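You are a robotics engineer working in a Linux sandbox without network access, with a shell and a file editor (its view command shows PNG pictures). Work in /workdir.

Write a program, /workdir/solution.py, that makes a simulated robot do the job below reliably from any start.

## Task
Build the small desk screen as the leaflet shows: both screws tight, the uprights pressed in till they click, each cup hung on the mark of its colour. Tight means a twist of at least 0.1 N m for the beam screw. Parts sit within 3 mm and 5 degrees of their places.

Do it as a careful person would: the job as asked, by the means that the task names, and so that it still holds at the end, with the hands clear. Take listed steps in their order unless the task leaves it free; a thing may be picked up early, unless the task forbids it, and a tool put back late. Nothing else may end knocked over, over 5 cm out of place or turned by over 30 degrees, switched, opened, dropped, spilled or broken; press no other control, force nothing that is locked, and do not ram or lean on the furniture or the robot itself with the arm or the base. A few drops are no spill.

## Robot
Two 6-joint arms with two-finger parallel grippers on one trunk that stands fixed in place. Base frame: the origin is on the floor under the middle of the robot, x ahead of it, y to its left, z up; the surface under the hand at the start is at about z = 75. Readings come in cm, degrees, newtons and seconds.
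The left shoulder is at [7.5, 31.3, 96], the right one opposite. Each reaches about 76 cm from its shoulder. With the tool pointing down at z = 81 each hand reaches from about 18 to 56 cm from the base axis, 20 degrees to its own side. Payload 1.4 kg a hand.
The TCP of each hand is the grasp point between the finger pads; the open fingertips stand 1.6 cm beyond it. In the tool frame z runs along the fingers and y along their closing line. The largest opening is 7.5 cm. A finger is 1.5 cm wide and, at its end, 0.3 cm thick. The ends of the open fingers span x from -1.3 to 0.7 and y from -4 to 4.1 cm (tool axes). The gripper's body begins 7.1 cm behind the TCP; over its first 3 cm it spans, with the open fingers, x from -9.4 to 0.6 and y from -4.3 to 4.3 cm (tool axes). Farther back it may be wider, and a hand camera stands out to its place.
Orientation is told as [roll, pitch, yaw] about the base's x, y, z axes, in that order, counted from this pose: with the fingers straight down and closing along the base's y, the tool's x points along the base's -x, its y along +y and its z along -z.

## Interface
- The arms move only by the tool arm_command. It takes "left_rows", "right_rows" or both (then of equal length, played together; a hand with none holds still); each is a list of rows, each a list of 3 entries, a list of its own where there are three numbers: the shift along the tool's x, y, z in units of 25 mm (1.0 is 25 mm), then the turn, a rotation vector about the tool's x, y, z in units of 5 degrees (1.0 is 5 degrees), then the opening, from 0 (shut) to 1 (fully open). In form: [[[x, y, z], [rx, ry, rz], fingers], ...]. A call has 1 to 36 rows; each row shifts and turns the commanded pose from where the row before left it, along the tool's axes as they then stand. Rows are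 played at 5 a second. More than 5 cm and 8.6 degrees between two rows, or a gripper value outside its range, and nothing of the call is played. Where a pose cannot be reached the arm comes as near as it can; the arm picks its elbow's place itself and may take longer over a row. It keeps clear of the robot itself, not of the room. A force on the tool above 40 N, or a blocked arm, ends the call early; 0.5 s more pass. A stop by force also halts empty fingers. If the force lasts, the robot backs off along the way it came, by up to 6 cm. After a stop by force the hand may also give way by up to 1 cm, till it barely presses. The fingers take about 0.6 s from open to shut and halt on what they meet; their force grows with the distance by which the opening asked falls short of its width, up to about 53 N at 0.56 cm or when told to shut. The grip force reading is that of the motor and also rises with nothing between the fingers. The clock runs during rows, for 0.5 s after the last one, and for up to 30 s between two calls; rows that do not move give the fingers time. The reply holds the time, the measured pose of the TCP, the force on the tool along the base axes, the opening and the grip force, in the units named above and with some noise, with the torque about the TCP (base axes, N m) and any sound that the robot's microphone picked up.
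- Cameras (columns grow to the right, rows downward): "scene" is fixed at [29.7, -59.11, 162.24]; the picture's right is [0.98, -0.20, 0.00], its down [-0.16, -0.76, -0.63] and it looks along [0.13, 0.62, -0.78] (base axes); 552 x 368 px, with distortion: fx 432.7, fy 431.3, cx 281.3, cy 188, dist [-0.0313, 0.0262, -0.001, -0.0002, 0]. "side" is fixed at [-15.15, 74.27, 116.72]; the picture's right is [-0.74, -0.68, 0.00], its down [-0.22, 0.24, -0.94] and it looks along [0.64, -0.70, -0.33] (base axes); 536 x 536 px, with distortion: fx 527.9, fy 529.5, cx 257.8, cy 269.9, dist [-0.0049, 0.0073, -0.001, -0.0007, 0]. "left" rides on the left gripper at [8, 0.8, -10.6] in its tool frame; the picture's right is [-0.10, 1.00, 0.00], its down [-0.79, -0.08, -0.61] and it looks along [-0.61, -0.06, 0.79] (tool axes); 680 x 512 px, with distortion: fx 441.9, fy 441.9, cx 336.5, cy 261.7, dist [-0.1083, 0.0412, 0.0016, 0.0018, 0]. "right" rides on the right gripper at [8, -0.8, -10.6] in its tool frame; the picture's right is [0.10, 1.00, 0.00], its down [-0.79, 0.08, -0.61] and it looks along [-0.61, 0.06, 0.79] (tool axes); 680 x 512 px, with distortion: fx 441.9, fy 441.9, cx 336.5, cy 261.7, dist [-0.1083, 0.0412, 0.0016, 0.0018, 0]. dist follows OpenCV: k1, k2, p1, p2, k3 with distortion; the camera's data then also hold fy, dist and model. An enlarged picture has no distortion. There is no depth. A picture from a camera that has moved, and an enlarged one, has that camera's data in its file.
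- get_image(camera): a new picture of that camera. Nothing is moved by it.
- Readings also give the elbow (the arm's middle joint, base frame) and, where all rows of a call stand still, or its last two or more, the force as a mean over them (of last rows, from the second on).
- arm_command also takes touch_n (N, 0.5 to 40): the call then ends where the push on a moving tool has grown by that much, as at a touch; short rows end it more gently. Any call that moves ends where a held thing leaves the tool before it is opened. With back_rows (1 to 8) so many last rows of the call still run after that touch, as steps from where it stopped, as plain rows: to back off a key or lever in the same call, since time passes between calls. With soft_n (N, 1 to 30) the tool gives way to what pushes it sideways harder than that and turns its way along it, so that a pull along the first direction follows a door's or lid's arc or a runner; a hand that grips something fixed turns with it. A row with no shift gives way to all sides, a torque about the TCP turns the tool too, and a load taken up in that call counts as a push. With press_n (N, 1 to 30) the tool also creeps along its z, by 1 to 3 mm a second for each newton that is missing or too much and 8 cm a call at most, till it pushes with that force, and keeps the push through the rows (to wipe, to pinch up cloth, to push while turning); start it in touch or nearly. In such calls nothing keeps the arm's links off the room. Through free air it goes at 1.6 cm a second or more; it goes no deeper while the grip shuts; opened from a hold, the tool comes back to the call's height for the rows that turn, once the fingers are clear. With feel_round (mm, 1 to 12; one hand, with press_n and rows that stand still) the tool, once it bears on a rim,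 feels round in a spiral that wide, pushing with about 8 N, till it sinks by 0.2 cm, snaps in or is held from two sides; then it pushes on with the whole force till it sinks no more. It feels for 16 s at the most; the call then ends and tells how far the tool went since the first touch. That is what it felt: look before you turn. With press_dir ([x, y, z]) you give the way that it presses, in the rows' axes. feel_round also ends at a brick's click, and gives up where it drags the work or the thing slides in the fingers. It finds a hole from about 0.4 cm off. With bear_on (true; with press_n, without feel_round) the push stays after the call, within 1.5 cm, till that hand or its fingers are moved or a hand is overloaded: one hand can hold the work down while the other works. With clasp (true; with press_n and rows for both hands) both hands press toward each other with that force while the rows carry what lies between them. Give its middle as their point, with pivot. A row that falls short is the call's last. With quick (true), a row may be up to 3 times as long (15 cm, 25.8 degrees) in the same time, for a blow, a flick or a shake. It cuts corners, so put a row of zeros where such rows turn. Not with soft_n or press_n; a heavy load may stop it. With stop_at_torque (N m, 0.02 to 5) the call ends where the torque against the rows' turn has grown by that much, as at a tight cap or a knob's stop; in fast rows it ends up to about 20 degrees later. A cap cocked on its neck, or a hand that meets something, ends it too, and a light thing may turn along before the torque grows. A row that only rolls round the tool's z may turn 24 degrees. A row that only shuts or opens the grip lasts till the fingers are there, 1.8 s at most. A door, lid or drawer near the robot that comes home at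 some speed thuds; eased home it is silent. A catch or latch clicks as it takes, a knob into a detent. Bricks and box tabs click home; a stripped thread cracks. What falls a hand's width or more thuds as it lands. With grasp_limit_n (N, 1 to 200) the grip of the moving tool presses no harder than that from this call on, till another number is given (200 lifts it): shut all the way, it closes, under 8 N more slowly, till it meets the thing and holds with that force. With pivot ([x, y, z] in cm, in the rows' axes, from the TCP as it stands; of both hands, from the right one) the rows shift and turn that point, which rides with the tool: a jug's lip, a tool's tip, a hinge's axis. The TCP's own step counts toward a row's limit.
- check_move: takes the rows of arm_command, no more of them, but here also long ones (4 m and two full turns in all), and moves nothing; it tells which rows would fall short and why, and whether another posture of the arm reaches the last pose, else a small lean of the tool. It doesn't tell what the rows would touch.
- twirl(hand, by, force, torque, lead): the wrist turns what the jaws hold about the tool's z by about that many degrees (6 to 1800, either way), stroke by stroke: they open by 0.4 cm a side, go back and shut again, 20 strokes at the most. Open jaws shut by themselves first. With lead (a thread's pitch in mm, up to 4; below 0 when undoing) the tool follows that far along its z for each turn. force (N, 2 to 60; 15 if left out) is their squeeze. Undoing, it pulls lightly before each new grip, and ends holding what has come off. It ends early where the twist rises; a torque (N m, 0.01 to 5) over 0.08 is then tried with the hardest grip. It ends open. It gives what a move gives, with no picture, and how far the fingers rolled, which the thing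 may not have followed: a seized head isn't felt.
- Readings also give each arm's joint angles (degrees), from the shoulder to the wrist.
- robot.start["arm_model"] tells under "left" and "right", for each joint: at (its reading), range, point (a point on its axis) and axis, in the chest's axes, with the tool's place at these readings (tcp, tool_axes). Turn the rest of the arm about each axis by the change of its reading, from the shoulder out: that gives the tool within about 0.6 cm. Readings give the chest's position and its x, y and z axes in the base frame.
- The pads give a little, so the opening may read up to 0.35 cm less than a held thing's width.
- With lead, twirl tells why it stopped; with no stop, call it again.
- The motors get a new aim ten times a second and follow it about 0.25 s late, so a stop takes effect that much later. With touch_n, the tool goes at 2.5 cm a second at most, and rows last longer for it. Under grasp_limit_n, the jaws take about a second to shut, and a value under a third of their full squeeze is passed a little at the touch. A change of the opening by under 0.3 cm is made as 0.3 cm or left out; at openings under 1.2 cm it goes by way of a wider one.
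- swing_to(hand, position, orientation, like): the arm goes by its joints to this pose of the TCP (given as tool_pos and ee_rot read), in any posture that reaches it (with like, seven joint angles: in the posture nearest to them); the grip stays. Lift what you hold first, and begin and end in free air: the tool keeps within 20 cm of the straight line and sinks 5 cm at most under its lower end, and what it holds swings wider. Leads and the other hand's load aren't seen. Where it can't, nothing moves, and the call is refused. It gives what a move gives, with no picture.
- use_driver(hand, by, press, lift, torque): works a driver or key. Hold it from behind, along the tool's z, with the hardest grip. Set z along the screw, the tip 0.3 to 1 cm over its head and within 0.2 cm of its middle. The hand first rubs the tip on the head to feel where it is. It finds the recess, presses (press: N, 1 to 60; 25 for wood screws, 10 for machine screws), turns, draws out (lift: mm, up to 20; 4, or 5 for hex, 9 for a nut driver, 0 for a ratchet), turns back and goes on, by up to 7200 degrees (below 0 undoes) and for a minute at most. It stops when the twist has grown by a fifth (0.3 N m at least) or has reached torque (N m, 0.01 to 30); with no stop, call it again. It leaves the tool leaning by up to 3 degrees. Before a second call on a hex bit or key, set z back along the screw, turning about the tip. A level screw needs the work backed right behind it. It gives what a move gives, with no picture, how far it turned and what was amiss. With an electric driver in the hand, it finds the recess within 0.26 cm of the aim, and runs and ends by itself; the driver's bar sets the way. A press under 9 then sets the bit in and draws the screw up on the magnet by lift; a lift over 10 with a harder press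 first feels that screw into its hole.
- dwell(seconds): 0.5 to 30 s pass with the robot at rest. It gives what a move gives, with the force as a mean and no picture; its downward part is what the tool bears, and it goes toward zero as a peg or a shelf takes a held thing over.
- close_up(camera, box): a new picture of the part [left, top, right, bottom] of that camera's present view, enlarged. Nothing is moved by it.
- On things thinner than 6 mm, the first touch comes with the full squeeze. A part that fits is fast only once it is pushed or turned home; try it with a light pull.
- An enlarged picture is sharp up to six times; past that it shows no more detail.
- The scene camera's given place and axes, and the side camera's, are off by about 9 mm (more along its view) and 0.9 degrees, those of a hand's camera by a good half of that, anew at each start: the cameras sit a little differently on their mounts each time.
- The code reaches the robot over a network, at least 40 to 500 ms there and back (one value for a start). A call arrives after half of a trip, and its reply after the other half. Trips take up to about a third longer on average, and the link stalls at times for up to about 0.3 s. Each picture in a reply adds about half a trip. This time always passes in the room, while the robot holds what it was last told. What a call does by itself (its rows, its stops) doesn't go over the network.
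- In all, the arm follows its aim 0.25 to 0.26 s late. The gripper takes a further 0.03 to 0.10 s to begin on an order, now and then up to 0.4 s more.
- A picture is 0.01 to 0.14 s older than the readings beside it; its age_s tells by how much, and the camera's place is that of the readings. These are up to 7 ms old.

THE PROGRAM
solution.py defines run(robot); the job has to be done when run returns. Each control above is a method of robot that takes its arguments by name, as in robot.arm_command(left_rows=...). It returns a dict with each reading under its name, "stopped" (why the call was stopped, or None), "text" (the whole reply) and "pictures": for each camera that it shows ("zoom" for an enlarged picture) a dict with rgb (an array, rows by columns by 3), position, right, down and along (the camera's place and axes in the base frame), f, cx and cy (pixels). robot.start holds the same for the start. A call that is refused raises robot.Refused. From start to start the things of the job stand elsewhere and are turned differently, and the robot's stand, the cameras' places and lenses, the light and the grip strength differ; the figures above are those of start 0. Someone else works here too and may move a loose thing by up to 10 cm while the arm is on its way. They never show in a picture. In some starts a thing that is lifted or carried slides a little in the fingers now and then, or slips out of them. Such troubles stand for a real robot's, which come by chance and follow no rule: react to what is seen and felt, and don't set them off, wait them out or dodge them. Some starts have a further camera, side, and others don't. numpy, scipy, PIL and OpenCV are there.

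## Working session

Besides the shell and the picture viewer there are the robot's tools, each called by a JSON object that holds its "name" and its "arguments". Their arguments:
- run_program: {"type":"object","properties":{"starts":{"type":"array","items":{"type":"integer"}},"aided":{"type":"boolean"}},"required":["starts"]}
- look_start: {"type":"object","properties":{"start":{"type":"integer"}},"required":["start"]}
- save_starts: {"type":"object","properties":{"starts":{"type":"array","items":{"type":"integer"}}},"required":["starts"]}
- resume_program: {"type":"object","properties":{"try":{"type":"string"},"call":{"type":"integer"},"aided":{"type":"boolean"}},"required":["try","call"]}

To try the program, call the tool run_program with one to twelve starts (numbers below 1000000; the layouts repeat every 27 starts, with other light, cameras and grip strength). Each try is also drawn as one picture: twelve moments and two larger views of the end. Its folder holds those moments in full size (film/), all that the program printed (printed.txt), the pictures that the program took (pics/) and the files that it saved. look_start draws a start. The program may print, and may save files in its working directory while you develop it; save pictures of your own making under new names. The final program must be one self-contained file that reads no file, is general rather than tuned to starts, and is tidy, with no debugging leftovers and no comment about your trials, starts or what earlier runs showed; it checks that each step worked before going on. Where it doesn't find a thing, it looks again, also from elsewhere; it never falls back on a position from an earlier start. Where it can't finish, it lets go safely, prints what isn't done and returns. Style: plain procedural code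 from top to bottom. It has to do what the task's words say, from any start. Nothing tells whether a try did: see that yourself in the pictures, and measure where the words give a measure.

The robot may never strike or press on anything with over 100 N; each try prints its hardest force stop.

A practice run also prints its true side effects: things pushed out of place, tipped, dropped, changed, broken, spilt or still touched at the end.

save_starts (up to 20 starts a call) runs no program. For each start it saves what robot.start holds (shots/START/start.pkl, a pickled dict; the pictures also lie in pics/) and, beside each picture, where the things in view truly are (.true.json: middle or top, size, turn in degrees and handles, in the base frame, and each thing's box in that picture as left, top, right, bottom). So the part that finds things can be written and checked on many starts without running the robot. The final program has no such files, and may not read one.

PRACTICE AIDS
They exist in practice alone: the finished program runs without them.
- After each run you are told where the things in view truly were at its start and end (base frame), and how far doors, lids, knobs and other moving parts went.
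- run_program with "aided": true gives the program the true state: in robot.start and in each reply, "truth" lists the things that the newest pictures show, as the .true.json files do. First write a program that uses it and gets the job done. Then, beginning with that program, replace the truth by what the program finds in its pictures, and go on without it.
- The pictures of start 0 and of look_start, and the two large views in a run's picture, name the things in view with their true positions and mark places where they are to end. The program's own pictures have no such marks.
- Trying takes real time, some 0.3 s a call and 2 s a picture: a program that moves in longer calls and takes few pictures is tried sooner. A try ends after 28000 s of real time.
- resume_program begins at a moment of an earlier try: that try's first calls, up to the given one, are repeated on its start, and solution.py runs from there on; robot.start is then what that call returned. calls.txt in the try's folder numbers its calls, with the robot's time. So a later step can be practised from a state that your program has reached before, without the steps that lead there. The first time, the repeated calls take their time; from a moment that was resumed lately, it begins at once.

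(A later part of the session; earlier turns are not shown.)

```bash
cd /workdir/dev; cat build.py mate.py
```

```text
from screw import *
# ---------------------------------------------------------------- building the screen


def clicked(reply):
    return any(sound in line for line in reply["text"].split("\n") if line.startswith("heard") for sound in ("snap", "click"))


def push(robot, hand, force, point):
    """Push down with a point of the tool for a moment, and ease off again."""
    read = ARM[hand]["read"]
    rest, lead = rest_aim(hand, read), force_lead(hand, read, -force * Z, point)
    reply = play(robot, hand, [rest + part * lead for part in (0.3, 0.6, 0.85, 1, 1, 1, 1, 0.6, 0.3, 0)])
    trace("PUSH", force, reply[hand + "_ft_force"], ARM[hand]["read"] - read, clicked(reply))  #dbg
    return reply


def press_home(robot, hand, name):
    """Push the upright in the hand down its own axis, harder and harder, till it clicks."""
    return any(clicked(push(robot, hand, force, PLACE[name][:3, 3])) for force in range(14, 43, 4))


def centre_cup(robot, hand, name, eyes):
    """Shift a cup that is hooked over the rail to the middle of its mark, and let it down there."""
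    tip = shift(0, CUPS[name][1] - HOOK / 2, CUPS[name][2])
    for _ in range(4):
        settle(robot, hand, shift(z=0.25) @ seat_of(name) @ tip, PLACE[name] @ tip, [0.05, 0.15, 0.12, 2, 0.8, 2])
        dip(robot, hand, name, 0.05)
        watch(robot, name, eyes)
        if abs(gap(seat_of(name) @ tip, where(name) @ tip)[0]) < 0.1:
            break


def suppose_seated(name, doubt):
    seat = inverse(where("foot")) @ seat_of(name) @ shift(z=SCREW_START * (name in SCREWS))
    relabel(name, spin(Z, -gap(seat, PLACE[name])[5] * (name in SPACERS + SCREWS)))
    suppose(name, "foot", seat, doubt)


def is_seated(robot, name):
    """Look whether a part that was left in its seat sits right there; of them all, only a cup can have fallen out."""
    tips = apply(where(name), tips_of(name))
    points = [tip + offset for tip in tips for offset in 2.5 * np.array([X, -X, Y, -Y, Z])]
    span = np.linalg.norm(tips[0] - tips[-1])
    for hand in ("left", "right", "left"):
        go_home(robot, OTHER[hand])
        goal = viewpoint(hand, points, (18 + span / 2, 32 + span), 35, skip=[name], margin=2.5)
        if goal is not None and travel(robot, hand, goal) and watch(robot, name, [hand])[name]:
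            trace("CHECK", name, seat_miss(name), tip_misses(name))  #dbg
            return (abs(tip_misses(name)) < 0.3).all() and abs(seat_miss(name)[3:5]).max() < 4
    if name in CUPS:
        find_again(robot, name)
    return name not in CUPS


def put(robot, name):
    """Take a part and leave it in its seat; tells whether it is in."""
    if CARRIER[name] not in HANDS and not fetch(robot, name):
        return False
    hand = CARRIER[name]
    eyes = present(robot, hand, name)
    if not eyes or not all(pass_gate(robot, hand, name, eyes, *gate) for gate in gates_of(name)):
        return False
    checkpoint("entered_" + name)  #dbg
    height = {"screw": SCREW_START + 0.1, "upright": 0.1, "cup": 0.5}.get(kind_of(name), 0)
    lower(robot, hand, name, eyes, height)
    if not still_held(robot, hand, name) or tip_misses(name)[:, 2].max() > height + 0.6:
        return False
    if name in CUPS:
        centre_cup(robot, hand, name, eyes)
    if name in UPRIGHTS and not press_home(robot, hand, name):
        return False
    go_home(robot, OTHER[hand])
    let_go(robot, hand, name, "foot")
    loosen(name, [0.15, 0.15, 0.4, 2, 2, 2])
    after_contact(hand)
    suppose_seated(name, [0.03, 0.03, 0.1, 0.5, 0.5, 1] if name in SCREWS else [0.3, 0.15, 0.3, 1.5, 1, 1])
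    if name in SCREWS:
        checkpoint("in_" + name)  #dbg
        return tighten(robot, hand, name)
    if not is_seated(robot, name) and name not in UPRIGHTS:
        return False
    if name not in CUPS:
        suppose_seated(name, [0.03, 0.03, 0.03, 0.15, 0.15, 0.7] if name in UPRIGHTS else [0.1, 0.07, 0.03, 0.3, 0.15, 0.3])
    return True


def lift_out(robot, hand):
    """Raise a part that hasn't gone into its seat till it is clear of it."""
    name = held_by(hand)
    if "foot" in PLACE and np.linalg.norm(seat_miss(name)[:2]) < 3:
        glide(robot, hand, shift(z=max(entry_of(name) + 2 - seat_miss(name)[2], 0)) @ where(hand), 0.4)


def do_step(robot, name):
    """Fit one part, trying again where that fails, and with a fresh grasp every other time; tells whether it is in."""
    for attempt in range(6):
        if name not in PLACE or "foot" not in PLACE:
            break
        done = tighten(robot, "left", name) if name in SCREWS and CARRIER[name] == "foot" else put(robot, name)
        trace("PUT", name, done, [r for r in against_truth() if r[0] == name])  #dbg
        if done:
            return True
        if CARRIER.get(name) in HANDS:
            lift_out(robot, CARRIER[name])
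            if attempt % 2 and name not in SCREWS + UPRIGHTS:
                put_aside(robot, CARRIER[name])
    return False


def build(robot, undone):
    """Do the steps in their order, and strike each from the list once it is done."""
    if not survey(robot):
        return
    checkpoint("survey")  #dbg
    clear_the_way(robot)
    if not haul_foot(robot):
        return
    checkpoint("haul")  #dbg
    assemble(robot, undone)


def assemble(robot, undone):
    while undone:
        trace("=====", undone[0])  #dbg
        if not do_step(robot, undone[0]):
            break
        checkpoint("done_" + undone[0])  #dbg
        undone.pop(0)


def job(robot):
    undone = list(SEATS)
    begin_belief(robot.start)
    begin_driving(robot)
    build(robot, undone)
    for hand in HANDS:
        put_aside(robot, hand)
        go_home(robot, hand)
    print("Not done: " + ", ".join(undone) if undone else "The desk screen is built.")
from haul import *
# ---------------------------------------------------------------- putting a part in its seat
# For each kind: the places on it where it first meets what takes it; then, for each narrow place
# that it has to pass, how far above its seat that is and the miss allowed along and about its axes.

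SCREW_START = 0.52
TIPS = {"spacer": [(0, 0, 0)], "beam": [(-STUD, 0, 0), (STUD, 0, 0)], "screw": [(0, 0, -2)], "upright": [(0, 0, -1.8)],
        "slat": [(-16.5, 0, 0), (16.5, 0, 0)], "rail": [(-POST, 0, 0), (POST, 0, 0)]}
GATES = {"spacer": [(4.0, [0.05, 0.05, 0.12, 1.2, 1.2, 90])],
         "beam": [(1.0, [0.05, 0.05, 0.12, 1, 0.4, 0.25])],
         "screw": [(2.0, [0.04, 0.04, 0.1, 2, 2, 90])],
         "upright": [(1.8, [0.04, 0.04, 0.12, 0.8, 0.8, 1])],
         "slat": [(1.1, [0.05, 0.1, 0.18, 1.5, 0.4, 0.35]), (0, [0.15, 0.08, 0.18, 1.5, 0.4, 0.3])],
         "rail": [(1.1, [0.06, 0.06, 0.12, 1.5, 0.4, 0.25])],
         "cup": [(1.5, [0.15, 0.06, 0.15, 1, 1.5, 1])]}
SUPPORTS = {"screw": ["beam"], "upright": ["beam"], "slat": UPRIGHTS, "rail": UPRIGHTS, "cup": ["rail"]}


def tips_of(name):
    return np.array([(0, CUPS[name][1] - LIP, CUPS[name][2] - 1.9)] if name in CUPS else TIPS[kind_of(name)])


def tip_of(name):
    return shift(*np.mean(tips_of(name), 0))


def gates_of(name):
    stack = SEATS["rail"][2, 3] - SEATS[name][2, 3] if name in SLATS else 0
    return [(stack + height, np.array(room)) for height, room in GATES[kind_of(name)]]


def entry_of(name):
    """How high above its seat a part first meets what takes it."""
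    return gates_of(name)[0][0]


def seat_of(name):
    """Where a part belongs in the room, going by the parts that take it."""
    supports = SUPPORTS.get(kind_of(name), [])
    if supports == UPRIGHTS:
        left, right = (apply(where(upright), (0, 0, 14.2)) for upright in UPRIGHTS)
        along = unit(right - left)
        across = unit(np.cross(Z, along))
        return pose(np.c_[along, across, np.cross(along, across)], (left + right) / 2) @ inverse(SEATS["rail"]) @ SEATS[name]
    return where(supports[0]) @ inverse(SEATS[supports[0]]) @ SEATS[name] if supports else where("foot") @ SEATS[name]


def seat_miss(name):
    """How the part stands to its seat, in the seat's axes."""
    return gap(seat_of(name), where(name))


def tip_misses(name):
    """How far each tip of the part is from its place, in the seat's axes."""
    return apply(inverse(seat_of(name)) @ where(name), tips_of(name)) - tips_of(name)


def after_contact(hand):
    """Pressing may have shifted things a little: the arm in its play, the foot on the table, a part in the fingers."""
    loosen((hand, "slack"), np.full(6, 0.1))
    loosen_flat("foot", 0.03, 0.1)
    if held_by(hand):
        loosen_grip(held_by(hand), 0.03, 1.2 if held_by(hand) in SLATS else 0.4)


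def post_watcher(robot, hand, name):
    """Bring the other hand's camera to where it sees the part meet its seat."""
    seat, entry = seat_of(name), entry_of(name)
    tips = apply(shift(z=entry + 0.3) @ seat, tips_of(name))
    points = [tip + offset for tip in tips for offset in 1.3 * np.array([X, -X, Y, -Y, 0 * Z])]
    others = reading_for(hand, np.array([tool_for(name, shift(z=up) @ seat) for up in (entry, entry + 3, entry / 2, 0)]))[0]
    span = np.linalg.norm(tips[0] - tips[-1])
    set_grip(robot, OTHER[hand], 0.5)
    for _ in range(2):
        goal = viewpoint(OTHER[hand], points, (15 + span / 2, 30 + span), 20, others, camera_pose(hand)[:3, 2], [name], 2.5)
        if goal is not None and travel(robot, OTHER[hand], goal):
            return True
    return False


def watch(robot, name, eyes):
    """Look closely at a part and at its seat; tells for the part and for the foot whether it was seen."""
    spots = [(tip, 3.5 if name in SPACERS else 2.5) for tip in apply(where(name), tips_of(name))]
    loosen(name, [0.01, 0.01, 0.01, 0.1, 0.1, 0.1])
    seen = {name: False, "foot": False}
    for eye in eyes:
        shares = look(robot, eye, ["foot", *SUPPORTS.get(kind_of(name), []), name], spots)
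        seen = {key: seen[key] or shares[key] > 0 for key in seen}
        trace("  watch", eye, name, list(shares.values()), seat_miss(name), "sd", np.sqrt(np.diag(relative_rates(name, "foot") @ COVER @ relative_rates(name, "foot").T)))  #dbg
    return seen


def shoulder_line(hand, name):
    """How far the part's tip moves for one degree of the shoulder."""
    return joint_rates(arm_frames(hand), shift(*(where(name) @ tip_of(name))[:3, 3]))[:3] @ SHOULDER


def line_up(robot, hand, name, eyes, place, room):
    """Hold a part just above this place, where a turn of the shoulder alone will bring it there; tells whether it is near."""
    tip = tip_of(name)
    for attempt in range(6):
        line = shoulder_line(hand, name)
        goal = shift(*2 * room[2] * line / line[2]) @ seat_of(name) @ place
        miss = np.linalg.norm(gap(where(name) @ tip, goal @ tip) / room)
        if not still_held(robot, hand, name) or reading_for(hand, tool_for(name, goal))[1] < 0:
            return False
        if attempt == 5 or attempt and miss < 1.6:
            return miss < 4
        if pose_distance(where(name), goal) > 1.2:
            glide(robot, hand, tool_for(name, shift(z=0.2) @ goal), 0.4)
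        settle(robot, hand, goal @ tip, PLACE[name] @ tip, room, 14)
        watch(robot, name, eyes)


def dip(robot, hand, name, height):
    """Lower the part by the shoulder alone, till it is this high above its seat or clearly bears on something."""
    for extra in (0.2, 0.6, 1.0, 1.5, 2.0):
        heights = tip_misses(name)[:, 2]
        left = heights.mean() - height
        if left < 0.05 or np.ptp(heights) > 0.8:
            break
        rest, angle = rest_aim(hand, ARM[hand]["read"]), left / -shoulder_line(hand, name)[2]
        play(robot, hand, [rest + SHOULDER * (FRICTION + extra + angle / 2)] * 2 + [rest + SHOULDER * angle / 2])
        trace("   dip", extra, seat_miss(name))  #dbg
    after_contact(hand)


def fetch(robot, name):
    """Take a part in a way that suits its seat, by way of another place if that makes it easier; tells whether it is in a hand."""
    seat, rise = seat_of(name) @ shift(z=SCREW_START * (name in SCREWS)), entry_of(name) + 2
    grasp = best_grasp(name, seat @ likenesses(name), rise)
    if grasp["appeal"] < COMFORTABLE:
        place, worth = choose_stopover(name, lying_ways(name), seat, rise)
        if worth > max(HOPELESS, grasp["appeal"] + 2):
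            if not move_part(robot, name, place):
                return False
            grasp = best_grasp(name, seat @ likenesses(name), rise)
    if grasp["appeal"] < HOPELESS or not take(robot, name, grasp, max(4, rise - seat_miss(name)[2]) if CARRIER[name] == "foot" else 4):
        return False
    relabel(name, inverse(grasp["goal"]) @ seat)
    return True


def present(robot, hand, name):
    """Hold a part a little above its seat; tells which cameras see it there."""
    staging = shift(0, -2, entry_of(name) + 0.7) if name in CUPS else shift(z=entry_of(name) + 2)
    if not carry(robot, hand, name, seat_of(name) @ staging):
        return []
    eyes = [hand] + [OTHER[hand]] * post_watcher(robot, hand, name)
    if not watch(robot, name, eyes)["foot"]:
        relocate(robot, "foot")
        return []
    glide(robot, hand, tool_for(name, shift(z=entry_of(name) + 0.6) @ seat_of(name)), 0.4)
    return eyes


def pass_gate(robot, hand, name, eyes, height, room):
    """Bring the tips of a part past a narrow place, trying a little to one side or another where one bears on its rim."""
    depth, aside = 0.55 if name in SLATS else 0.4, np.zeros(2)
    for attempt in range(6):
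        if not line_up(robot, hand, name, eyes, shift(*aside, height), room):
            return False
        dip(robot, hand, name, height - depth)
        watch(robot, name, eyes)
        heights = tip_misses(name)[:, 2]
        trace("ENTER", name, attempt, height, heights, seat_miss(name))  #dbg
        if heights.max() < height - depth / 2:
            return True
        away = np.clip((heights[0] - heights[-1]) / 4, -0.1, 0.1) * (name in SLATS)
        aside = RANDOM.normal(size=2) * 0.06 * (attempt > 0) + (away, 0)
    return False


def lower(robot, hand, name, eyes, height):
    """Lower a part that has entered its seat till it is this high above it, or gets no farther."""
    stalls = 0
    while seat_miss(name)[2] > height + 0.1 and stalls < 2:
        before = seat_miss(name)[2]
        goal = max(before - 1.5, height - 0.1)
        glide(robot, hand, tool_for(name, shift(z=goal) @ seat_of(name)), 0.3, -3 * Z)
        trace("LOWER", seat_miss(name))  #dbg
        stalls += seat_miss(name)[2] > (before + goal) / 2
    after_contact(hand)
    watch(robot, name, eyes)
```

```bash
cd /workdir/dev; cat geo.py shapes.py see.py kin.py
```

```text
from trace0 import *
from itertools import product

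import cv2
import numpy as np
from scipy.sparse.csgraph import dijkstra
from scipy.spatial import ConvexHull
from scipy.spatial.transform import Rotation

# ---------------------------------------------------------------- geometry (cm, degrees)

HANDS = ("left", "right")
SIDE = {"left": 1, "right": -1}
OTHER = {"left": "right", "right": "left"}
TABLE = 75.0
X, Y, Z = np.eye(3)
DOWN = np.diag([-1.0, 1.0, -1.0])


def unit(v):
    return v / (np.linalg.norm(v, axis=-1, keepdims=True) + 1e-12)


def turn(axis, degrees):
    return cv2.Rodrigues(np.asarray(axis, float) * np.radians(degrees))[0]


def turn_vector(R):
    """The rotation vector of R, in degrees."""
    v = np.array([R[2, 1] - R[1, 2], R[0, 2] - R[2, 0], R[1, 0] - R[0, 1]]) / 2
    sine, cosine = np.linalg.norm(v), (np.trace(R) - 1) / 2
    if cosine < -0.99:
        return np.degrees(cv2.Rodrigues(np.ascontiguousarray(R))[0].ravel())
    return unit(v) * np.degrees(np.arctan2(sine, cosine))


def pose(R=np.eye(3), p=(0, 0, 0)):
    T = np.eye(4)
    T[:3, :3], T[:3, 3] = R, p
    return T


def shift(x=0.0, y=0.0, z=0.0):
    return pose(p=(x, y, z))


def spin(axis, degrees):
    return pose(turn(axis, degrees))


def flat_pose(x, y, yaw, z=TABLE):
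    return pose(turn(Z, yaw), (x, y, z))


def flat_poses(places):
    """The poses of any number of places (x, y, yaw)."""
    T, angle = np.zeros(places.shape[:-1] + (4, 4)) + np.eye(4), np.radians(places[..., 2])
    T[..., 0, 0], T[..., 0, 1], T[..., 1, 0], T[..., 1, 1] = np.cos(angle), -np.sin(angle), np.sin(angle), np.cos(angle)
    T[..., :2, 3] = places[..., :2]
    return T


def inverse(T):
    return pose(T[:3, :3].T, -T[:3, :3].T @ T[:3, 3])


def apply(T, points):
    return np.asarray(points, float) @ T[:3, :3].T + T[:3, 3]


def nudge(v):
    """The pose of a small motion: three shifts, then a rotation vector."""
    return pose(turn(v[3:], 1.0), v[:3])


def gap(A, B):
    """The small motion, in A's axes, that leads from A to B."""
    D = inverse(A) @ B
    return np.r_[D[:3, 3], turn_vector(D[:3, :3])]


def pose_distance(A, B):
    """The larger of the shift between two poses and a third of the degrees between them."""
    move = gap(A, B)
    return max(np.linalg.norm(move[:3]), np.linalg.norm(move[3:]) / 3)


def carry_over(T):
    """The matrix that tells a small motion of frame T in the axes that T is given in."""
    R, p = T[:3, :3], T[:3, 3]
    A = np.zeros((6, 6))
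    A[:3, :3] = A[3:, 3:] = R
    A[:3, 3:] = np.radians(np.cross(p, R.T).T)
    return A


def yaw_of(T):
    return np.degrees(np.arctan2(T[1, 0], T[0, 0]))


def tilt_of(T):
    return np.degrees(np.arccos(np.clip(T[2, 2], -1, 1)))


def wrap(degrees, period=360.0):
    return (degrees + period / 2) % period - period / 2
from geo import *
# ---------------------------------------------------------------- outlines of things
# An outline is a table of edge points: core point, tangent, the normals of the two faces that
# meet there, the rounding radius, a weight and the point's number along its edge.

STEP = 0.1


def edge_rows(points, tangent, first, second, radius, weight):
    rows = np.zeros((len(points), 15))
    rows[:, 3:6], rows[:, 6:9], rows[:, 9:12] = tangent, first, second
    rows[:, 0:3] = points - radius * (rows[:, 6:9] + rows[:, 9:12])
    rows[:, 12], rows[:, 13], rows[:, 14] = radius, weight, np.arange(len(points)) - len(points) // 2
    return rows


def line(a, b, first=Z, second=Z, radius=0.0, weight=1.0):
    a, b = np.array(a, float), np.array(b, float)
    length = np.linalg.norm(b - a)
    half = max(0, int((length / 2 - radius - 0.06) / STEP))
    along = length / 2 + STEP * np.arange(-half, half + 1)
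    return edge_rows(a + along[:, None] * unit(b - a), unit(b - a), first, second, radius, weight)


def ring(centre, size, face=Z, hole=False, radius=0.0, weight=1.0, arc=(0, 360)):
    count = max(4, int(max(48 / 360, np.radians(size) / STEP) * (arc[1] - arc[0])))
    angle = np.radians(arc[0] + (np.arange(count) + 0.5) / count * (arc[1] - arc[0]))
    out = np.c_[np.cos(angle), np.sin(angle), 0 * angle]
    return edge_rows(centre + size * out, np.cross(Z, out), face, -out if hole else out, radius, weight)


def rod(x, y, size, low, high, weight=1.0):
    rows = line((x, y, low), (x, y, high), 0 * Z, 0 * Z, 0.0, weight)
    rows[:, 12] = size
    return np.vstack([rows, rows * np.r_[np.ones(12), -1, 1, 1]])


def block_edges(low, high, radius=0.0, base=1.0):
    ends, rows = np.array([low, high], float), []
    for axis in range(3):
        u, v = (axis + 1) % 3, (axis + 2) % 3
        for i, j in ((0, 0), (0, 1), (1, 0), (1, 1)):
            a, b = ends.copy()
            a[u] = b[u] = ends[i, u]
            a[v] = b[v] = ends[j, v]
            weight = base if axis != 2 and a[2] == low[2] else 1.0
            rows.append(line(a, b, np.eye(3)[u] * (2 * i - 1), np.eye(3)[v] * (2 * j - 1), radius, weight))
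    return np.vstack(rows)


def rounded_rim(x, y, corner, z, face=Z, radius=0.0, weight=1.0, hole=False):
    """The rim of a rectangle with round corners that spans the ranges x and y at height z."""
    rows, out = [], -1 if hole else 1
    for i, sign in enumerate((-1, 1)):
        rows.append(line((x[0] + corner, y[i], z), (x[1] - corner, y[i], z), face, out * sign * Y, radius, weight))
        rows.append(line((x[i], y[0] + corner, z), (x[i], y[1] - corner, z), face, out * sign * X, radius, weight))
    if corner > 0.3:
        for k, (i, j) in enumerate(((1, 1), (0, 1), (0, 0), (1, 0))):
            centre = np.array([x[i] + corner * (1 - 2 * i), y[j] + corner * (1 - 2 * j), z])
            rows.append(ring(centre, corner, face, hole, radius, weight, (90 * k, 90 * k + 90)))
    return np.vstack(rows)


def box(low, high, cuts=()):
    """A convex solid: a box, from which planes may cut something off."""
    return np.array(low, float), np.array(high, float), np.reshape(cuts, (-1, 4))


def drum(x, y, size, low, high):
    out = np.array([turn(Z, 22.5 * k)[0] for k in range(16)])
    return box((x - size, y - size, low), (x + size, y + size, high), np.c_[out, -out @ (x, y, 0) - 0.98 * size])


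def hull(points, swell):
    cuts = np.unique(ConvexHull(points).equations.round(4), axis=0) - [0, 0, 0, swell]
    return box(points.min(0) - swell, points.max(0) + swell, cuts)


def solid_distance(points, low, high, cuts):
    beyond = np.maximum(low - points, points - high)
    distance = np.linalg.norm(np.maximum(beyond, 0), axis=-1) + np.minimum(beyond.max(-1), 0)
    return np.maximum(distance, (points @ cuts[:, :3].T + cuts[:, 3]).max(-1)) if len(cuts) else distance


def patch(colour, low, high, weight=1.0):
    """Points spread through a box that should all show one colour."""
    spread = (np.arange(1, 17)[:, None] * [0.618034, 0.414214, 0.732051]) % 1
    return colour, np.array(low) + spread * (np.array(high) - low), weight


def shape(solids, edges, patches=(), period=360):
    """A thing's solids, outline and colours; it looks the same after a turn by period (0: any turn)."""
    return {"solids": solids, "edges": np.vstack(edges), "patches": patches, "period": period}
from shapes import *
# ---------------------------------------------------------------- fitting an outline to pictures

DIRECTIONS = 12
SWELLING = 0.02


def make_view(picture):
    """A picture with its lens, and for each edge direction the distance to the nearest such edge."""
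    rgb = picture["rgb"].astype(np.float32)
    level = np.log(cv2.GaussianBlur(rgb, (0, 0), 1.2) + 0.25 * rgb.mean() + 2)
    gx = cv2.Sobel(level, cv2.CV_32F, 1, 0, scale=1 / 8)
    gy = cv2.Sobel(level, cv2.CV_32F, 0, 1, scale=1 / 8)
    channel = (gx * gx + gy * gy).argmax(2)[..., None]
    gx, gy = np.take_along_axis(gx, channel, 2)[..., 0], np.take_along_axis(gy, channel, 2)[..., 0]
    floor = max(0.006, 2.2 * np.percentile(np.hypot(gx, gy)[::3, ::3], 35))
    edges = cv2.Canny((gx * 2e4).astype(np.int16), (gy * 2e4).astype(np.int16), floor * 2e4, floor * 4e4, L2gradient=True) > 0
    angle = np.arctan2(gy, gx) * DIRECTIONS / np.pi
    reach = [cv2.distanceTransform((~(edges & (abs(wrap(angle - k, DIRECTIONS)) < 1.1))).astype(np.uint8), cv2.DIST_L2, 3)
             for k in range(DIRECTIONS)]
    return {"smooth": cv2.GaussianBlur(rgb, (0, 0), 0.8), "reach": np.minimum(reach, 250).astype(np.uint8),
            "floor": floor, "dark": 0.25 * rgb.mean() + 2, "f": np.array([picture["f"], picture.get("fy", picture["f"])]),
            "centre": np.array([picture["cx"], picture["cy"]]), "dist": np.array(picture.get("dist", np.zeros(5))),
            "size": np.array(rgb.shape[1::-1])}


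def project(view, points):
    """Pixels of points given in the camera's axes."""
    k1, k2, p1, p2, _ = view["dist"]
    depth = np.maximum(points[..., 2], 0.5)
    x, y = np.clip(points[..., 0] / depth, -3, 3), np.clip(points[..., 1] / depth, -3, 3)
    rr = x * x + y * y
    bend = 1 + k1 * rr + k2 * rr * rr
    return np.stack([x * bend + 2 * p1 * x * y + p2 * (rr + 2 * x * x),
                     y * bend + p1 * (rr + 2 * y * y) + 2 * p2 * x * y], -1) * view["f"] + view["centre"]


def hidden(points, solids):
    """Which points a solid hides from the camera; solids are (pose, low corner, high corner, cuts)."""
    covered, length = np.zeros(len(points), bool), np.linalg.norm(points, axis=1)
    for T, low, high, cuts in solids:
        middle, size = apply(T, (low + high) / 2), np.linalg.norm(high - low) / 2
        along = np.clip(points @ middle / length, 0, length)
        near = np.flatnonzero((middle @ middle - along * (2 * points @ middle / length - along) < size ** 2) & ~covered)
        if len(near):
            planes = np.vstack([np.c_[np.eye(3), 0.02 - high], np.c_[-np.eye(3), low + 0.02], cuts]) @ inverse(T)
            rate = points[near] @ planes[:, :3].T + 1e-12
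            meet = -planes[:, 3] / rate
            enter, leave = np.where(rate < 0, meet, 0).max(1), np.where(rate > 0, meet, 1).min(1)
            covered[near] = (np.minimum(leave, 1) - np.maximum(enter, 0)) * length[near] > 0.15
    return covered


def in_picture(view, points, border=4):
    at = project(view, points)
    return (points[..., 2] > 3) & (at > border).all(-1) & (at < view["size"] - 1 - border).all(-1)


def visible_edges(view, outline, T, solids, spacing=4.0, border=4):
    """Edge points of an outline at pose T (in the camera's axes) that the picture should show."""
    rows = outline["edges"]
    eye = inverse(T)[:3, 3]
    sight = eye - rows[:, :3]
    distance = np.linalg.norm(sight, axis=1)
    sight /= distance[:, None]
    across = np.cross(rows[:, 3:6], sight)
    pixels = STEP * view["f"][0] * np.linalg.norm(across, axis=1) / distance
    stride = np.minimum(2 ** np.ceil(np.log2(np.maximum(spacing / (pixels + 1e-6), 1))), 32)
    first, second = (rows[:, 6:9] * sight).sum(1), (rows[:, 9:12] * sight).sum(1)
    round_side = ~rows[:, 6:9].any(1)
    keep = (rows[:, 14] % stride == 0) & (round_side | (np.maximum(first, second) > 0.04))
    corner = unit(rows[:, 6:9] + rows[:, 9:12])
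    rim = round_side | (np.minimum(first, second) < 0)
    out = unit(across) * np.where((across * corner).sum(1) < 0, -1, 1)[:, None]
    nearness = np.clip(rows[:, 12] / (distance * np.linalg.norm(across, axis=1) + 1e-6), -0.9, 0.9)[:, None]
    out = np.sqrt(1 - nearness ** 2) * out + nearness * np.cross(unit(across), rows[:, 3:6])
    out = (np.where(rim[:, None], out, corner) * np.where(rows[:, 12:13] < 0, -1, 1))[keep]
    rows, rim = rows[keep], rim[keep]
    local = rows[:, :3] + abs(rows[:, 12:13]) * out
    points = apply(T, local)
    keep = in_picture(view, points, border)
    keep[keep] = ~hidden(points[keep], [(T,) + s for s in outline["solids"]] + solids)
    weight = rows[:, 13] * np.where(rim | (rows[:, 12] < 0.05), 1.0, 0.3)
    return {"local": local[keep], "tangent": rows[keep, 3:6], "out": out[keep], "weight": weight[keep]}


def edge_pixels(view, edges, T):
    """Where the edge points fall, their normals there, and how the pixels follow a small motion of T."""
    local, R = edges["local"], T[:3, :3]
    points = apply(T, local)
    at = project(view, points)
    along = unit(project(view, points + 0.01 * edges["tangent"] @ R.T) - at)
    moves = np.concatenate([np.broadcast_to(np.eye(3), (len(local), 3, 3)),
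                            np.radians(np.cross(np.eye(3), local[:, None, :]))], 1) @ R.T
    slope = (project(view, points[:, None, :] + 0.001 * moves) - at[:, None, :]) / 0.001
    return at, np.c_[-along[:, 1], along[:, 0]], slope, points[:, 2]


def edge_misses(view, at, normal):
    """Distance from each pixel to the nearest edge of the picture that runs the same way."""
    direction = np.round(np.arctan2(normal[..., 1], normal[..., 0]) * DIRECTIONS / np.pi).astype(int) % DIRECTIONS
    u, v = np.moveaxis(np.clip(at + 0.5, 0, view["size"] - 1).astype(int), -1, 0)
    return view["reach"][direction, v, u].astype(np.float32)


def telling_weights(weight, rows, cover):
    """Weights that sum to one, half of them going by how much each point alone tells about the pose."""
    spread = np.linalg.inv(rows.T @ (rows * weight[:, None]) + np.linalg.inv(cover))
    leverage = weight * (rows @ spread * rows).sum(1)
    return (weight / weight.sum() + leverage / leverage.sum()) / 2


def search_pose(views, outline, T, cover, solids, rng):
    """Try many poses round T, spread as its covariance says, and narrow in on the best."""
    root, tables = np.linalg.cholesky(cover + 1e-9 * np.eye(6)), []
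    for number, view in enumerate(views):
        edges = visible_edges(view, outline, T, solids, 8.0 if number else 5.0)
        at, normal, slope, depth = edge_pixels(view, edges, T)
        slope = np.einsum("ij,nik->njk", root, slope).reshape(-1, 12)
        tables.append(np.c_[at, normal, slope, edges["weight"], np.maximum(1.3, 0.03 * view["f"][0] / depth), 0 * depth + number])
    table = np.vstack(tables).astype(np.float32)
    if len(table) < 8:
        return T
    slope = table[:, 4:16].reshape(-1, 6, 2) / table[:, 17, None, None]
    spread = np.sqrt((slope ** 2).sum((1, 2)).mean())
    if spread < 0.8:
        return T
    weight = telling_weights(table[:, 16], (slope * table[:, None, 2:4]).sum(2), np.eye(6) / 10)
    pick, weight = np.unique(np.searchsorted(np.cumsum(weight), (np.arange(320) + 0.5) / 321), return_counts=True)
    table, slope, weight = table[pick], slope[pick], weight / 320
    axes, sizes, _ = np.linalg.svd(slope.transpose(1, 0, 2).reshape(6, -1) / np.sqrt(len(pick)), full_matrices=False)
    tries = rng.normal(size=(3000, 6)) * 1.2
    for width in np.geomspace(max(spread / 4, 1.5), 1, 7):
        moved = table[:, :2] + np.tensordot(tries.astype(np.float32), slope, (1, 1)) * table[:, 17:18]
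        misses = np.hstack([edge_misses(view, moved[:, table[:, 18] == number], table[table[:, 18] == number, 2:4])
                            for number, view in enumerate(views)])
        score = (1 / (1 + (misses / width / table[:, 17]) ** 2)) @ weight - 0.004 * (tries ** 2).sum(1)
        best = tries[np.argsort(-score)[:60]]
        steps = np.minimum(0.6, width / (sizes + 1e-6)) * rng.normal(size=(900, 6)) * rng.uniform(0.2, 1, (900, 1))
        tries = np.vstack([best, best[(rng.random(900) ** 2 * 60).astype(int)] + steps @ axes.T])
    return T @ nudge(root @ best[0])


def find_edges(view, at, normal, reach):
    """For each point, the offset along its normal of the likeliest edge, and whether there is one."""
    offsets = np.arange(-2 * reach - 3, 2 * reach + 3.1) / 2
    along = np.c_[normal[:, 1], -normal[:, 0]]
    strip = at[:, None, :] + offsets[None, :, None] * normal[:, None, :]
    profile = sum(cv2.remap(view["smooth"], (strip + k * along[:, None, :]).astype(np.float32), None, cv2.INTER_CUBIC,
                            borderMode=cv2.BORDER_REPLICATE) for k in (-1.5, 0, 1.5)) / 3
    slope = np.linalg.norm(profile[:, 4:] - profile[:, :-4], axis=2) / 2 / np.sqrt(3)
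    contrast = slope / (profile[:, 2:-2].mean(2) + view["dark"]) / view["floor"]
    before, here, after = slope[:, :-2], slope[:, 1:-1], slope[:, 2:]
    peak = (here >= before) & (here > after) & (contrast[:, 1:-1] > 0.8)
    place = offsets[3:-3] + 0.25 * (before - after) / np.minimum(before - 2 * here + after, -1e-6)
    merit = peak * np.minimum(contrast[:, 1:-1], 6) ** 0.5 * np.exp(-0.5 * (offsets[3:-3] / (0.5 * reach)) ** 2)
    best, index = merit.argmax(1), np.arange(len(at))
    return place[index, best], peak[index, best], np.minimum(contrast[:, 1:-1][index, best] / 3, 1)


def measure_edges(view, edges, T, reach):
    """A table of edge points: how each follows the pose and a swelling of the thing, its offset, its weight in the fit,
    its weight in the outline and whether it was found."""
    at, normal, slope, depth = edge_pixels(view, edges, T)
    scale = view["f"][0] / depth
    offset, there, sharp = find_edges(view, at, normal, int(reach * np.clip(np.median(scale) / 40, 1, 2)))
    rows = np.einsum("nik,nk->ni", slope, normal)
    error = np.hypot(0.35, 0.012 * scale)
    width = np.maximum(0.4 * reach, 2 * error)
    weight = edges["weight"] * there * sharp / (1 + (offset / width) ** 2) ** 2 / error ** 2 * np.minimum(0.25, 3.3 / scale)
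    found = there & (abs(offset) < np.maximum(1.2, 2.5 * error))
    return np.c_[rows, (rows[:, :3] * edges["out"]).sum(1), offset, weight, edges["weight"], found]


def refine_pose(views, outline, T, prior, cover, solids):
    """Pull the outline onto the edges of pictures taken from one place.

    Gives the pose, what the pictures say about it (a matrix and a vector of information),
    the share of the outline that was found, and the number of points looked for.
    """
    belief = np.linalg.inv(cover + 1e-9 * np.eye(6))
    for stage, reach in enumerate((4, 4, 3, 2, 2)):
        if stage in (0, 2):
            shown = [(view, visible_edges(view, outline, T, solids)) for view in views]
        tables = [measure_edges(view, edges, T, reach) for view, edges in shown if len(edges["local"]) > 3]
        if not tables:
            return prior, np.zeros((6, 6)), np.zeros(6), 0.0, 0
        table = np.vstack(tables)
        sums = table[:, :7].T @ (table[:, :8] * table[:, 8:9])
        sums = sums[:6] - np.outer(sums[:6, 6], sums[6]) / (sums[6, 6] + 1 / SWELLING ** 2)
        matrix, vector = sums[:, :6], sums[:, 7]
        step = np.linalg.solve(matrix + belief, vector + belief @ gap(T, prior))
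        T, vector = T @ nudge(step), vector - matrix @ step
    share = telling_weights(table[:, 9], table[:, :6], np.diag(np.repeat([0.05, 0.4], 3) ** 2)) @ table[:, 10]
    return T, matrix, vector, share, len(table)
from see import *
# ---------------------------------------------------------------- the arms' geometry

BASE = {"left": np.array([6.0, 30.0, 96.0]), "right": np.array([6.0, -30.0, 96.0])}
LINKS = np.array([[0, 0, 0], [2, 0, 0], [0, 0, 26.4], [24.5, 0, 6], [0, 0, -7.4], [0, 0, 0]])
AXES = [2, 1, 1, 1, 0, 2]
ZEROS = np.array([0, 0, 90, 90, 0, 0])
FLANGE = pose(DOWN, (-4.4, 0, -16.63))
LOWEST = np.array([-140, -80, 0, -88, -88, -118])
HIGHEST = np.array([140, 118, 160, 88, 88, 118])
MASSES = [(1, (0, 0, 13), 1.0), (2, (14, 0, 5), 0.9), (3, (0, 0, -5), 0.4), (4, (0, 0, 0), 0.3), (6, (-3, 0, -9), 0.8)]
GIVE = [0, 0.04, 0.08, 0.37, 0.71]
FINGER_EDGES = [(-1, [(0.666, 0.388, 1.322), (0.691, 0.803, -1.14), (0.705, 2.542, -5.354), (0.683, 2.561, -6.247)]),
                (-1, [(0.527, 0.073, 1.668), (-0.675, 0.028, 1.452), (-4.519, 0.225, -2.992)]),
                (1, [(0.654, 0.277, 1.41), (0.682, 0.712, -1.135), (0.669, 2.31, -4.931), (0.425, 2.485, -6.505)]),
                (1, [(0.344, -0.044, 1.906), (-1.248, -0.071, 0.695), (-4.667, 0.158, -3.113)]),
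                (1, [(0.747, -3.091, -6.349), (0.679, 2.467, -6.29)])]
FINGER_WAIST = [(0.7, 0, -1.14), (0.7, 0.78, -1.14), (-2.9, 0, -1.14), (-2.9, 0.4, -1.14)]
FINGER_TIP = [(0.68, 0, 1.65), (-0.75, 0, 1.65), (0.68, 0.33, 1.65), (-0.75, 0.3, 1.65)]
FINGER_ROOT = [(0.7, 0, -6.3), (0.7, 2.55, -5.2), (0.7, 2.55, -6.3), (-9.4, 0, -6.3), (-9.4, 0.5, -6.3), (-7.5, 0, -5.3)]
FINGER_PIECES = {side: [hull(np.array(FINGER_WAIST + end) * [1, side, 1], 0.1) for end in (FINGER_TIP, FINGER_ROOT)] for side in (-1, 1)}
FINGER_SPHERES = [(0.5, 1.47, 0.17), (-0.6, 1.47, 0.17), (0.45, 0.5, 0.26), (-0.5, 0.5, 0.24), (-1.35, 0.5, 0.22),
                  (0.35, -0.8, 0.37), (-1, -0.8, 0.33), (-2.3, -0.8, 0.3), (0.1, -2.4, 0.65), (-1.9, -2.4, 0.5),
                  (-3.6, -2.4, 0.4), (-0.2, -4.1, 1.0), (-3, -4.1, 0.8), (-5.3, -4.1, 0.6), (-0.5, -5.6, 1.3),
                  (-3.5, -5.6, 1.0), (-6.3, -5.6, 0.9), (-8.7, -5.8, 0.7)]
ARM_SPHERES = ([(6, x, y, -8.2, 1.9) for x in (-1.2, -4.4, -7.6) for y in (-2.8, 0, 2.8)]
               + [(6, -4.4, 0, -12, 3.5), (6, -4.4, 0, -16.6, 3.5), (6, 2, 0, -12, 1), (6, 5, 0, -12, 1.2), (6, 8.7, 0, -11.6, 2.4)]
               + [(3, 0, 0, 0, 4), (3, 0, 0, -4, 3.5), (3, 6.5, 0, -7.4, 4.2), (2, 0, 0, 0, 5)]
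               + [(2, x, 0, 6, 3) for x in (2, 6, 10, 14, 18, 21)] + [(1, 0, 0, z, 3.5) for z in (4, 10, 16, 21)])


def link_frames(hand, angles):
    """The frames of the six joints and of the tool, for any number of sets of joint angles."""
    angles = np.radians(np.asarray(angles, float) - ZEROS)
    T, frames = pose(p=BASE[hand]), []
    for j, axis in enumerate(AXES):
        step = np.zeros(angles.shape[:-1] + (4, 4)) + pose(p=LINKS[j])
        u, v, c, s = (axis + 1) % 3, (axis + 2) % 3, np.cos(angles[..., j]), np.sin(angles[..., j])
        step[..., u, u], step[..., u, v], step[..., v, u], step[..., v, v] = c, -s, s, c
        T = T @ step
        frames.append(T)
    return frames + [T @ FLANGE]


def joints_for(hand, T):
    """Joint angles that put the tool at T (any number of poses), and how far the arm is from stretched."""
    x, z = T[..., :3, 0], T[..., :3, 2]
    wrist = T[..., :3, 3] - 16.63 * z - 4.4 * x - BASE[hand]
    first = np.arctan2(wrist[..., 1], wrist[..., 0])
    out = np.stack([np.cos(first), np.sin(first), 0 * first], -1)
    side = np.cross(Z, out)
    pitch = np.arctan2(-(z * out).sum(-1), -z[..., 2])
    reach, rise = (wrist * out).sum(-1) - 2 + 7.4 * np.sin(pitch), wrist[..., 2] + 7.4 * np.cos(pitch)
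    upper, fore, span = 26.4, np.hypot(24.5, 6), np.hypot(reach, rise)
    bend = np.arccos(np.clip((span ** 2 - upper ** 2 - fore ** 2) / (2 * upper * fore), -1, 1))
    second = np.arctan2(reach, rise) - np.arctan2(fore * np.sin(bend), upper + fore * np.cos(bend))
    third = bend + np.arctan2(6, 24.5)
    fifth = np.arcsin(np.clip((z * side).sum(-1), -1, 1))
    axle = out * np.cos(pitch)[..., None] - Z * np.sin(pitch)[..., None]
    sixth = np.arctan2((np.cross(axle, x) * z).sum(-1), -(axle * x).sum(-1))
    angles = np.degrees(np.stack([first, second, third, pitch + np.pi - second - third, fifth, sixth], -1))
    return angles, upper + fore - span


def sag(hand, angles):
    """How far the links hang below what the motors read, by their own weight."""
    frames, droop = link_frames(hand, angles), np.zeros(np.shape(angles))
    for link, point, mass in MASSES:
        place = frames[link][..., :3, :] @ np.r_[point, 1]
        for j in range(1, min(link + 1, 5)):
            lever = np.cross(Z, place - frames[j][..., :3, 3])
            droop[..., j] += GIVE[j] * 0.0981 * mass * (lever * frames[j][..., :3, AXES[j]]).sum(-1)
    return droop


def camera_mount(hand):
    along = unit(np.array([-0.6093, -0.0598 * SIDE[hand], 0.7907]))
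    right = np.array([-0.0976 * SIDE[hand], 0.9952, 0])
    right = unit(right - along * (right @ along))
    return pose(np.c_[right, np.cross(along, right), along], (7.955, 0.782 * SIDE[hand], -10.63))


def finger_outline(hand, width):
    edges = []
    for side, corners in FINGER_EDGES:
        corners = (np.array(corners) + [0, width / 2, 0]) * [1, side * SIDE[hand], 1]
        edges += [line(a, b, X, X) for a, b in zip(corners, corners[1:])]
    return shape([], edges)


def body_solids(frames, width, with_camera):
    """The parts of an arm that may hide something from a camera."""
    tool = frames[6]
    solids = [(tool @ shift(y=side * width / 2),) + piece for side in (-1, 1) for piece in FINGER_PIECES[side]]
    solids += [(tool,) + box((-9.4, -6.4, -10.1), (0.85, 6.4, -6.15))]
    if with_camera:
        solids += [(tool,) + drum(-4.4, 0, 3.2, -20, -10), (tool,) + box((-2, -2.6, -13.5), (10.7, 2.6, -9.7)),
                   (frames[3],) + box((-3.5, -3.5, -11), (10, 3.5, 3.5)), (frames[2],) + box((-4, -3, 2), (24, 3, 9))]
    return solids


def body_spheres(frames, width):
    """Centres and radii of spheres that enclose an arm, the more loosely the farther from its fingertips."""
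    fingers = [(6, x, side * (width / 2 + r), z, r) for x, z, r in FINGER_SPHERES for side in (-1, 1)]
    table = np.array(fingers + ARM_SPHERES)
    centres = [frames[k][..., None, :3, :3] @ table[table[:, 0] == k, 1:4, None] + frames[k][..., None, :3, 3:] for k in (6, 3, 2, 1)]
    return np.concatenate(centres, -3)[..., 0], table[:, 4] + np.where(table[:, 0] == 6, np.clip(-table[:, 3] / 12, 0, 0.7), 0.8)
```

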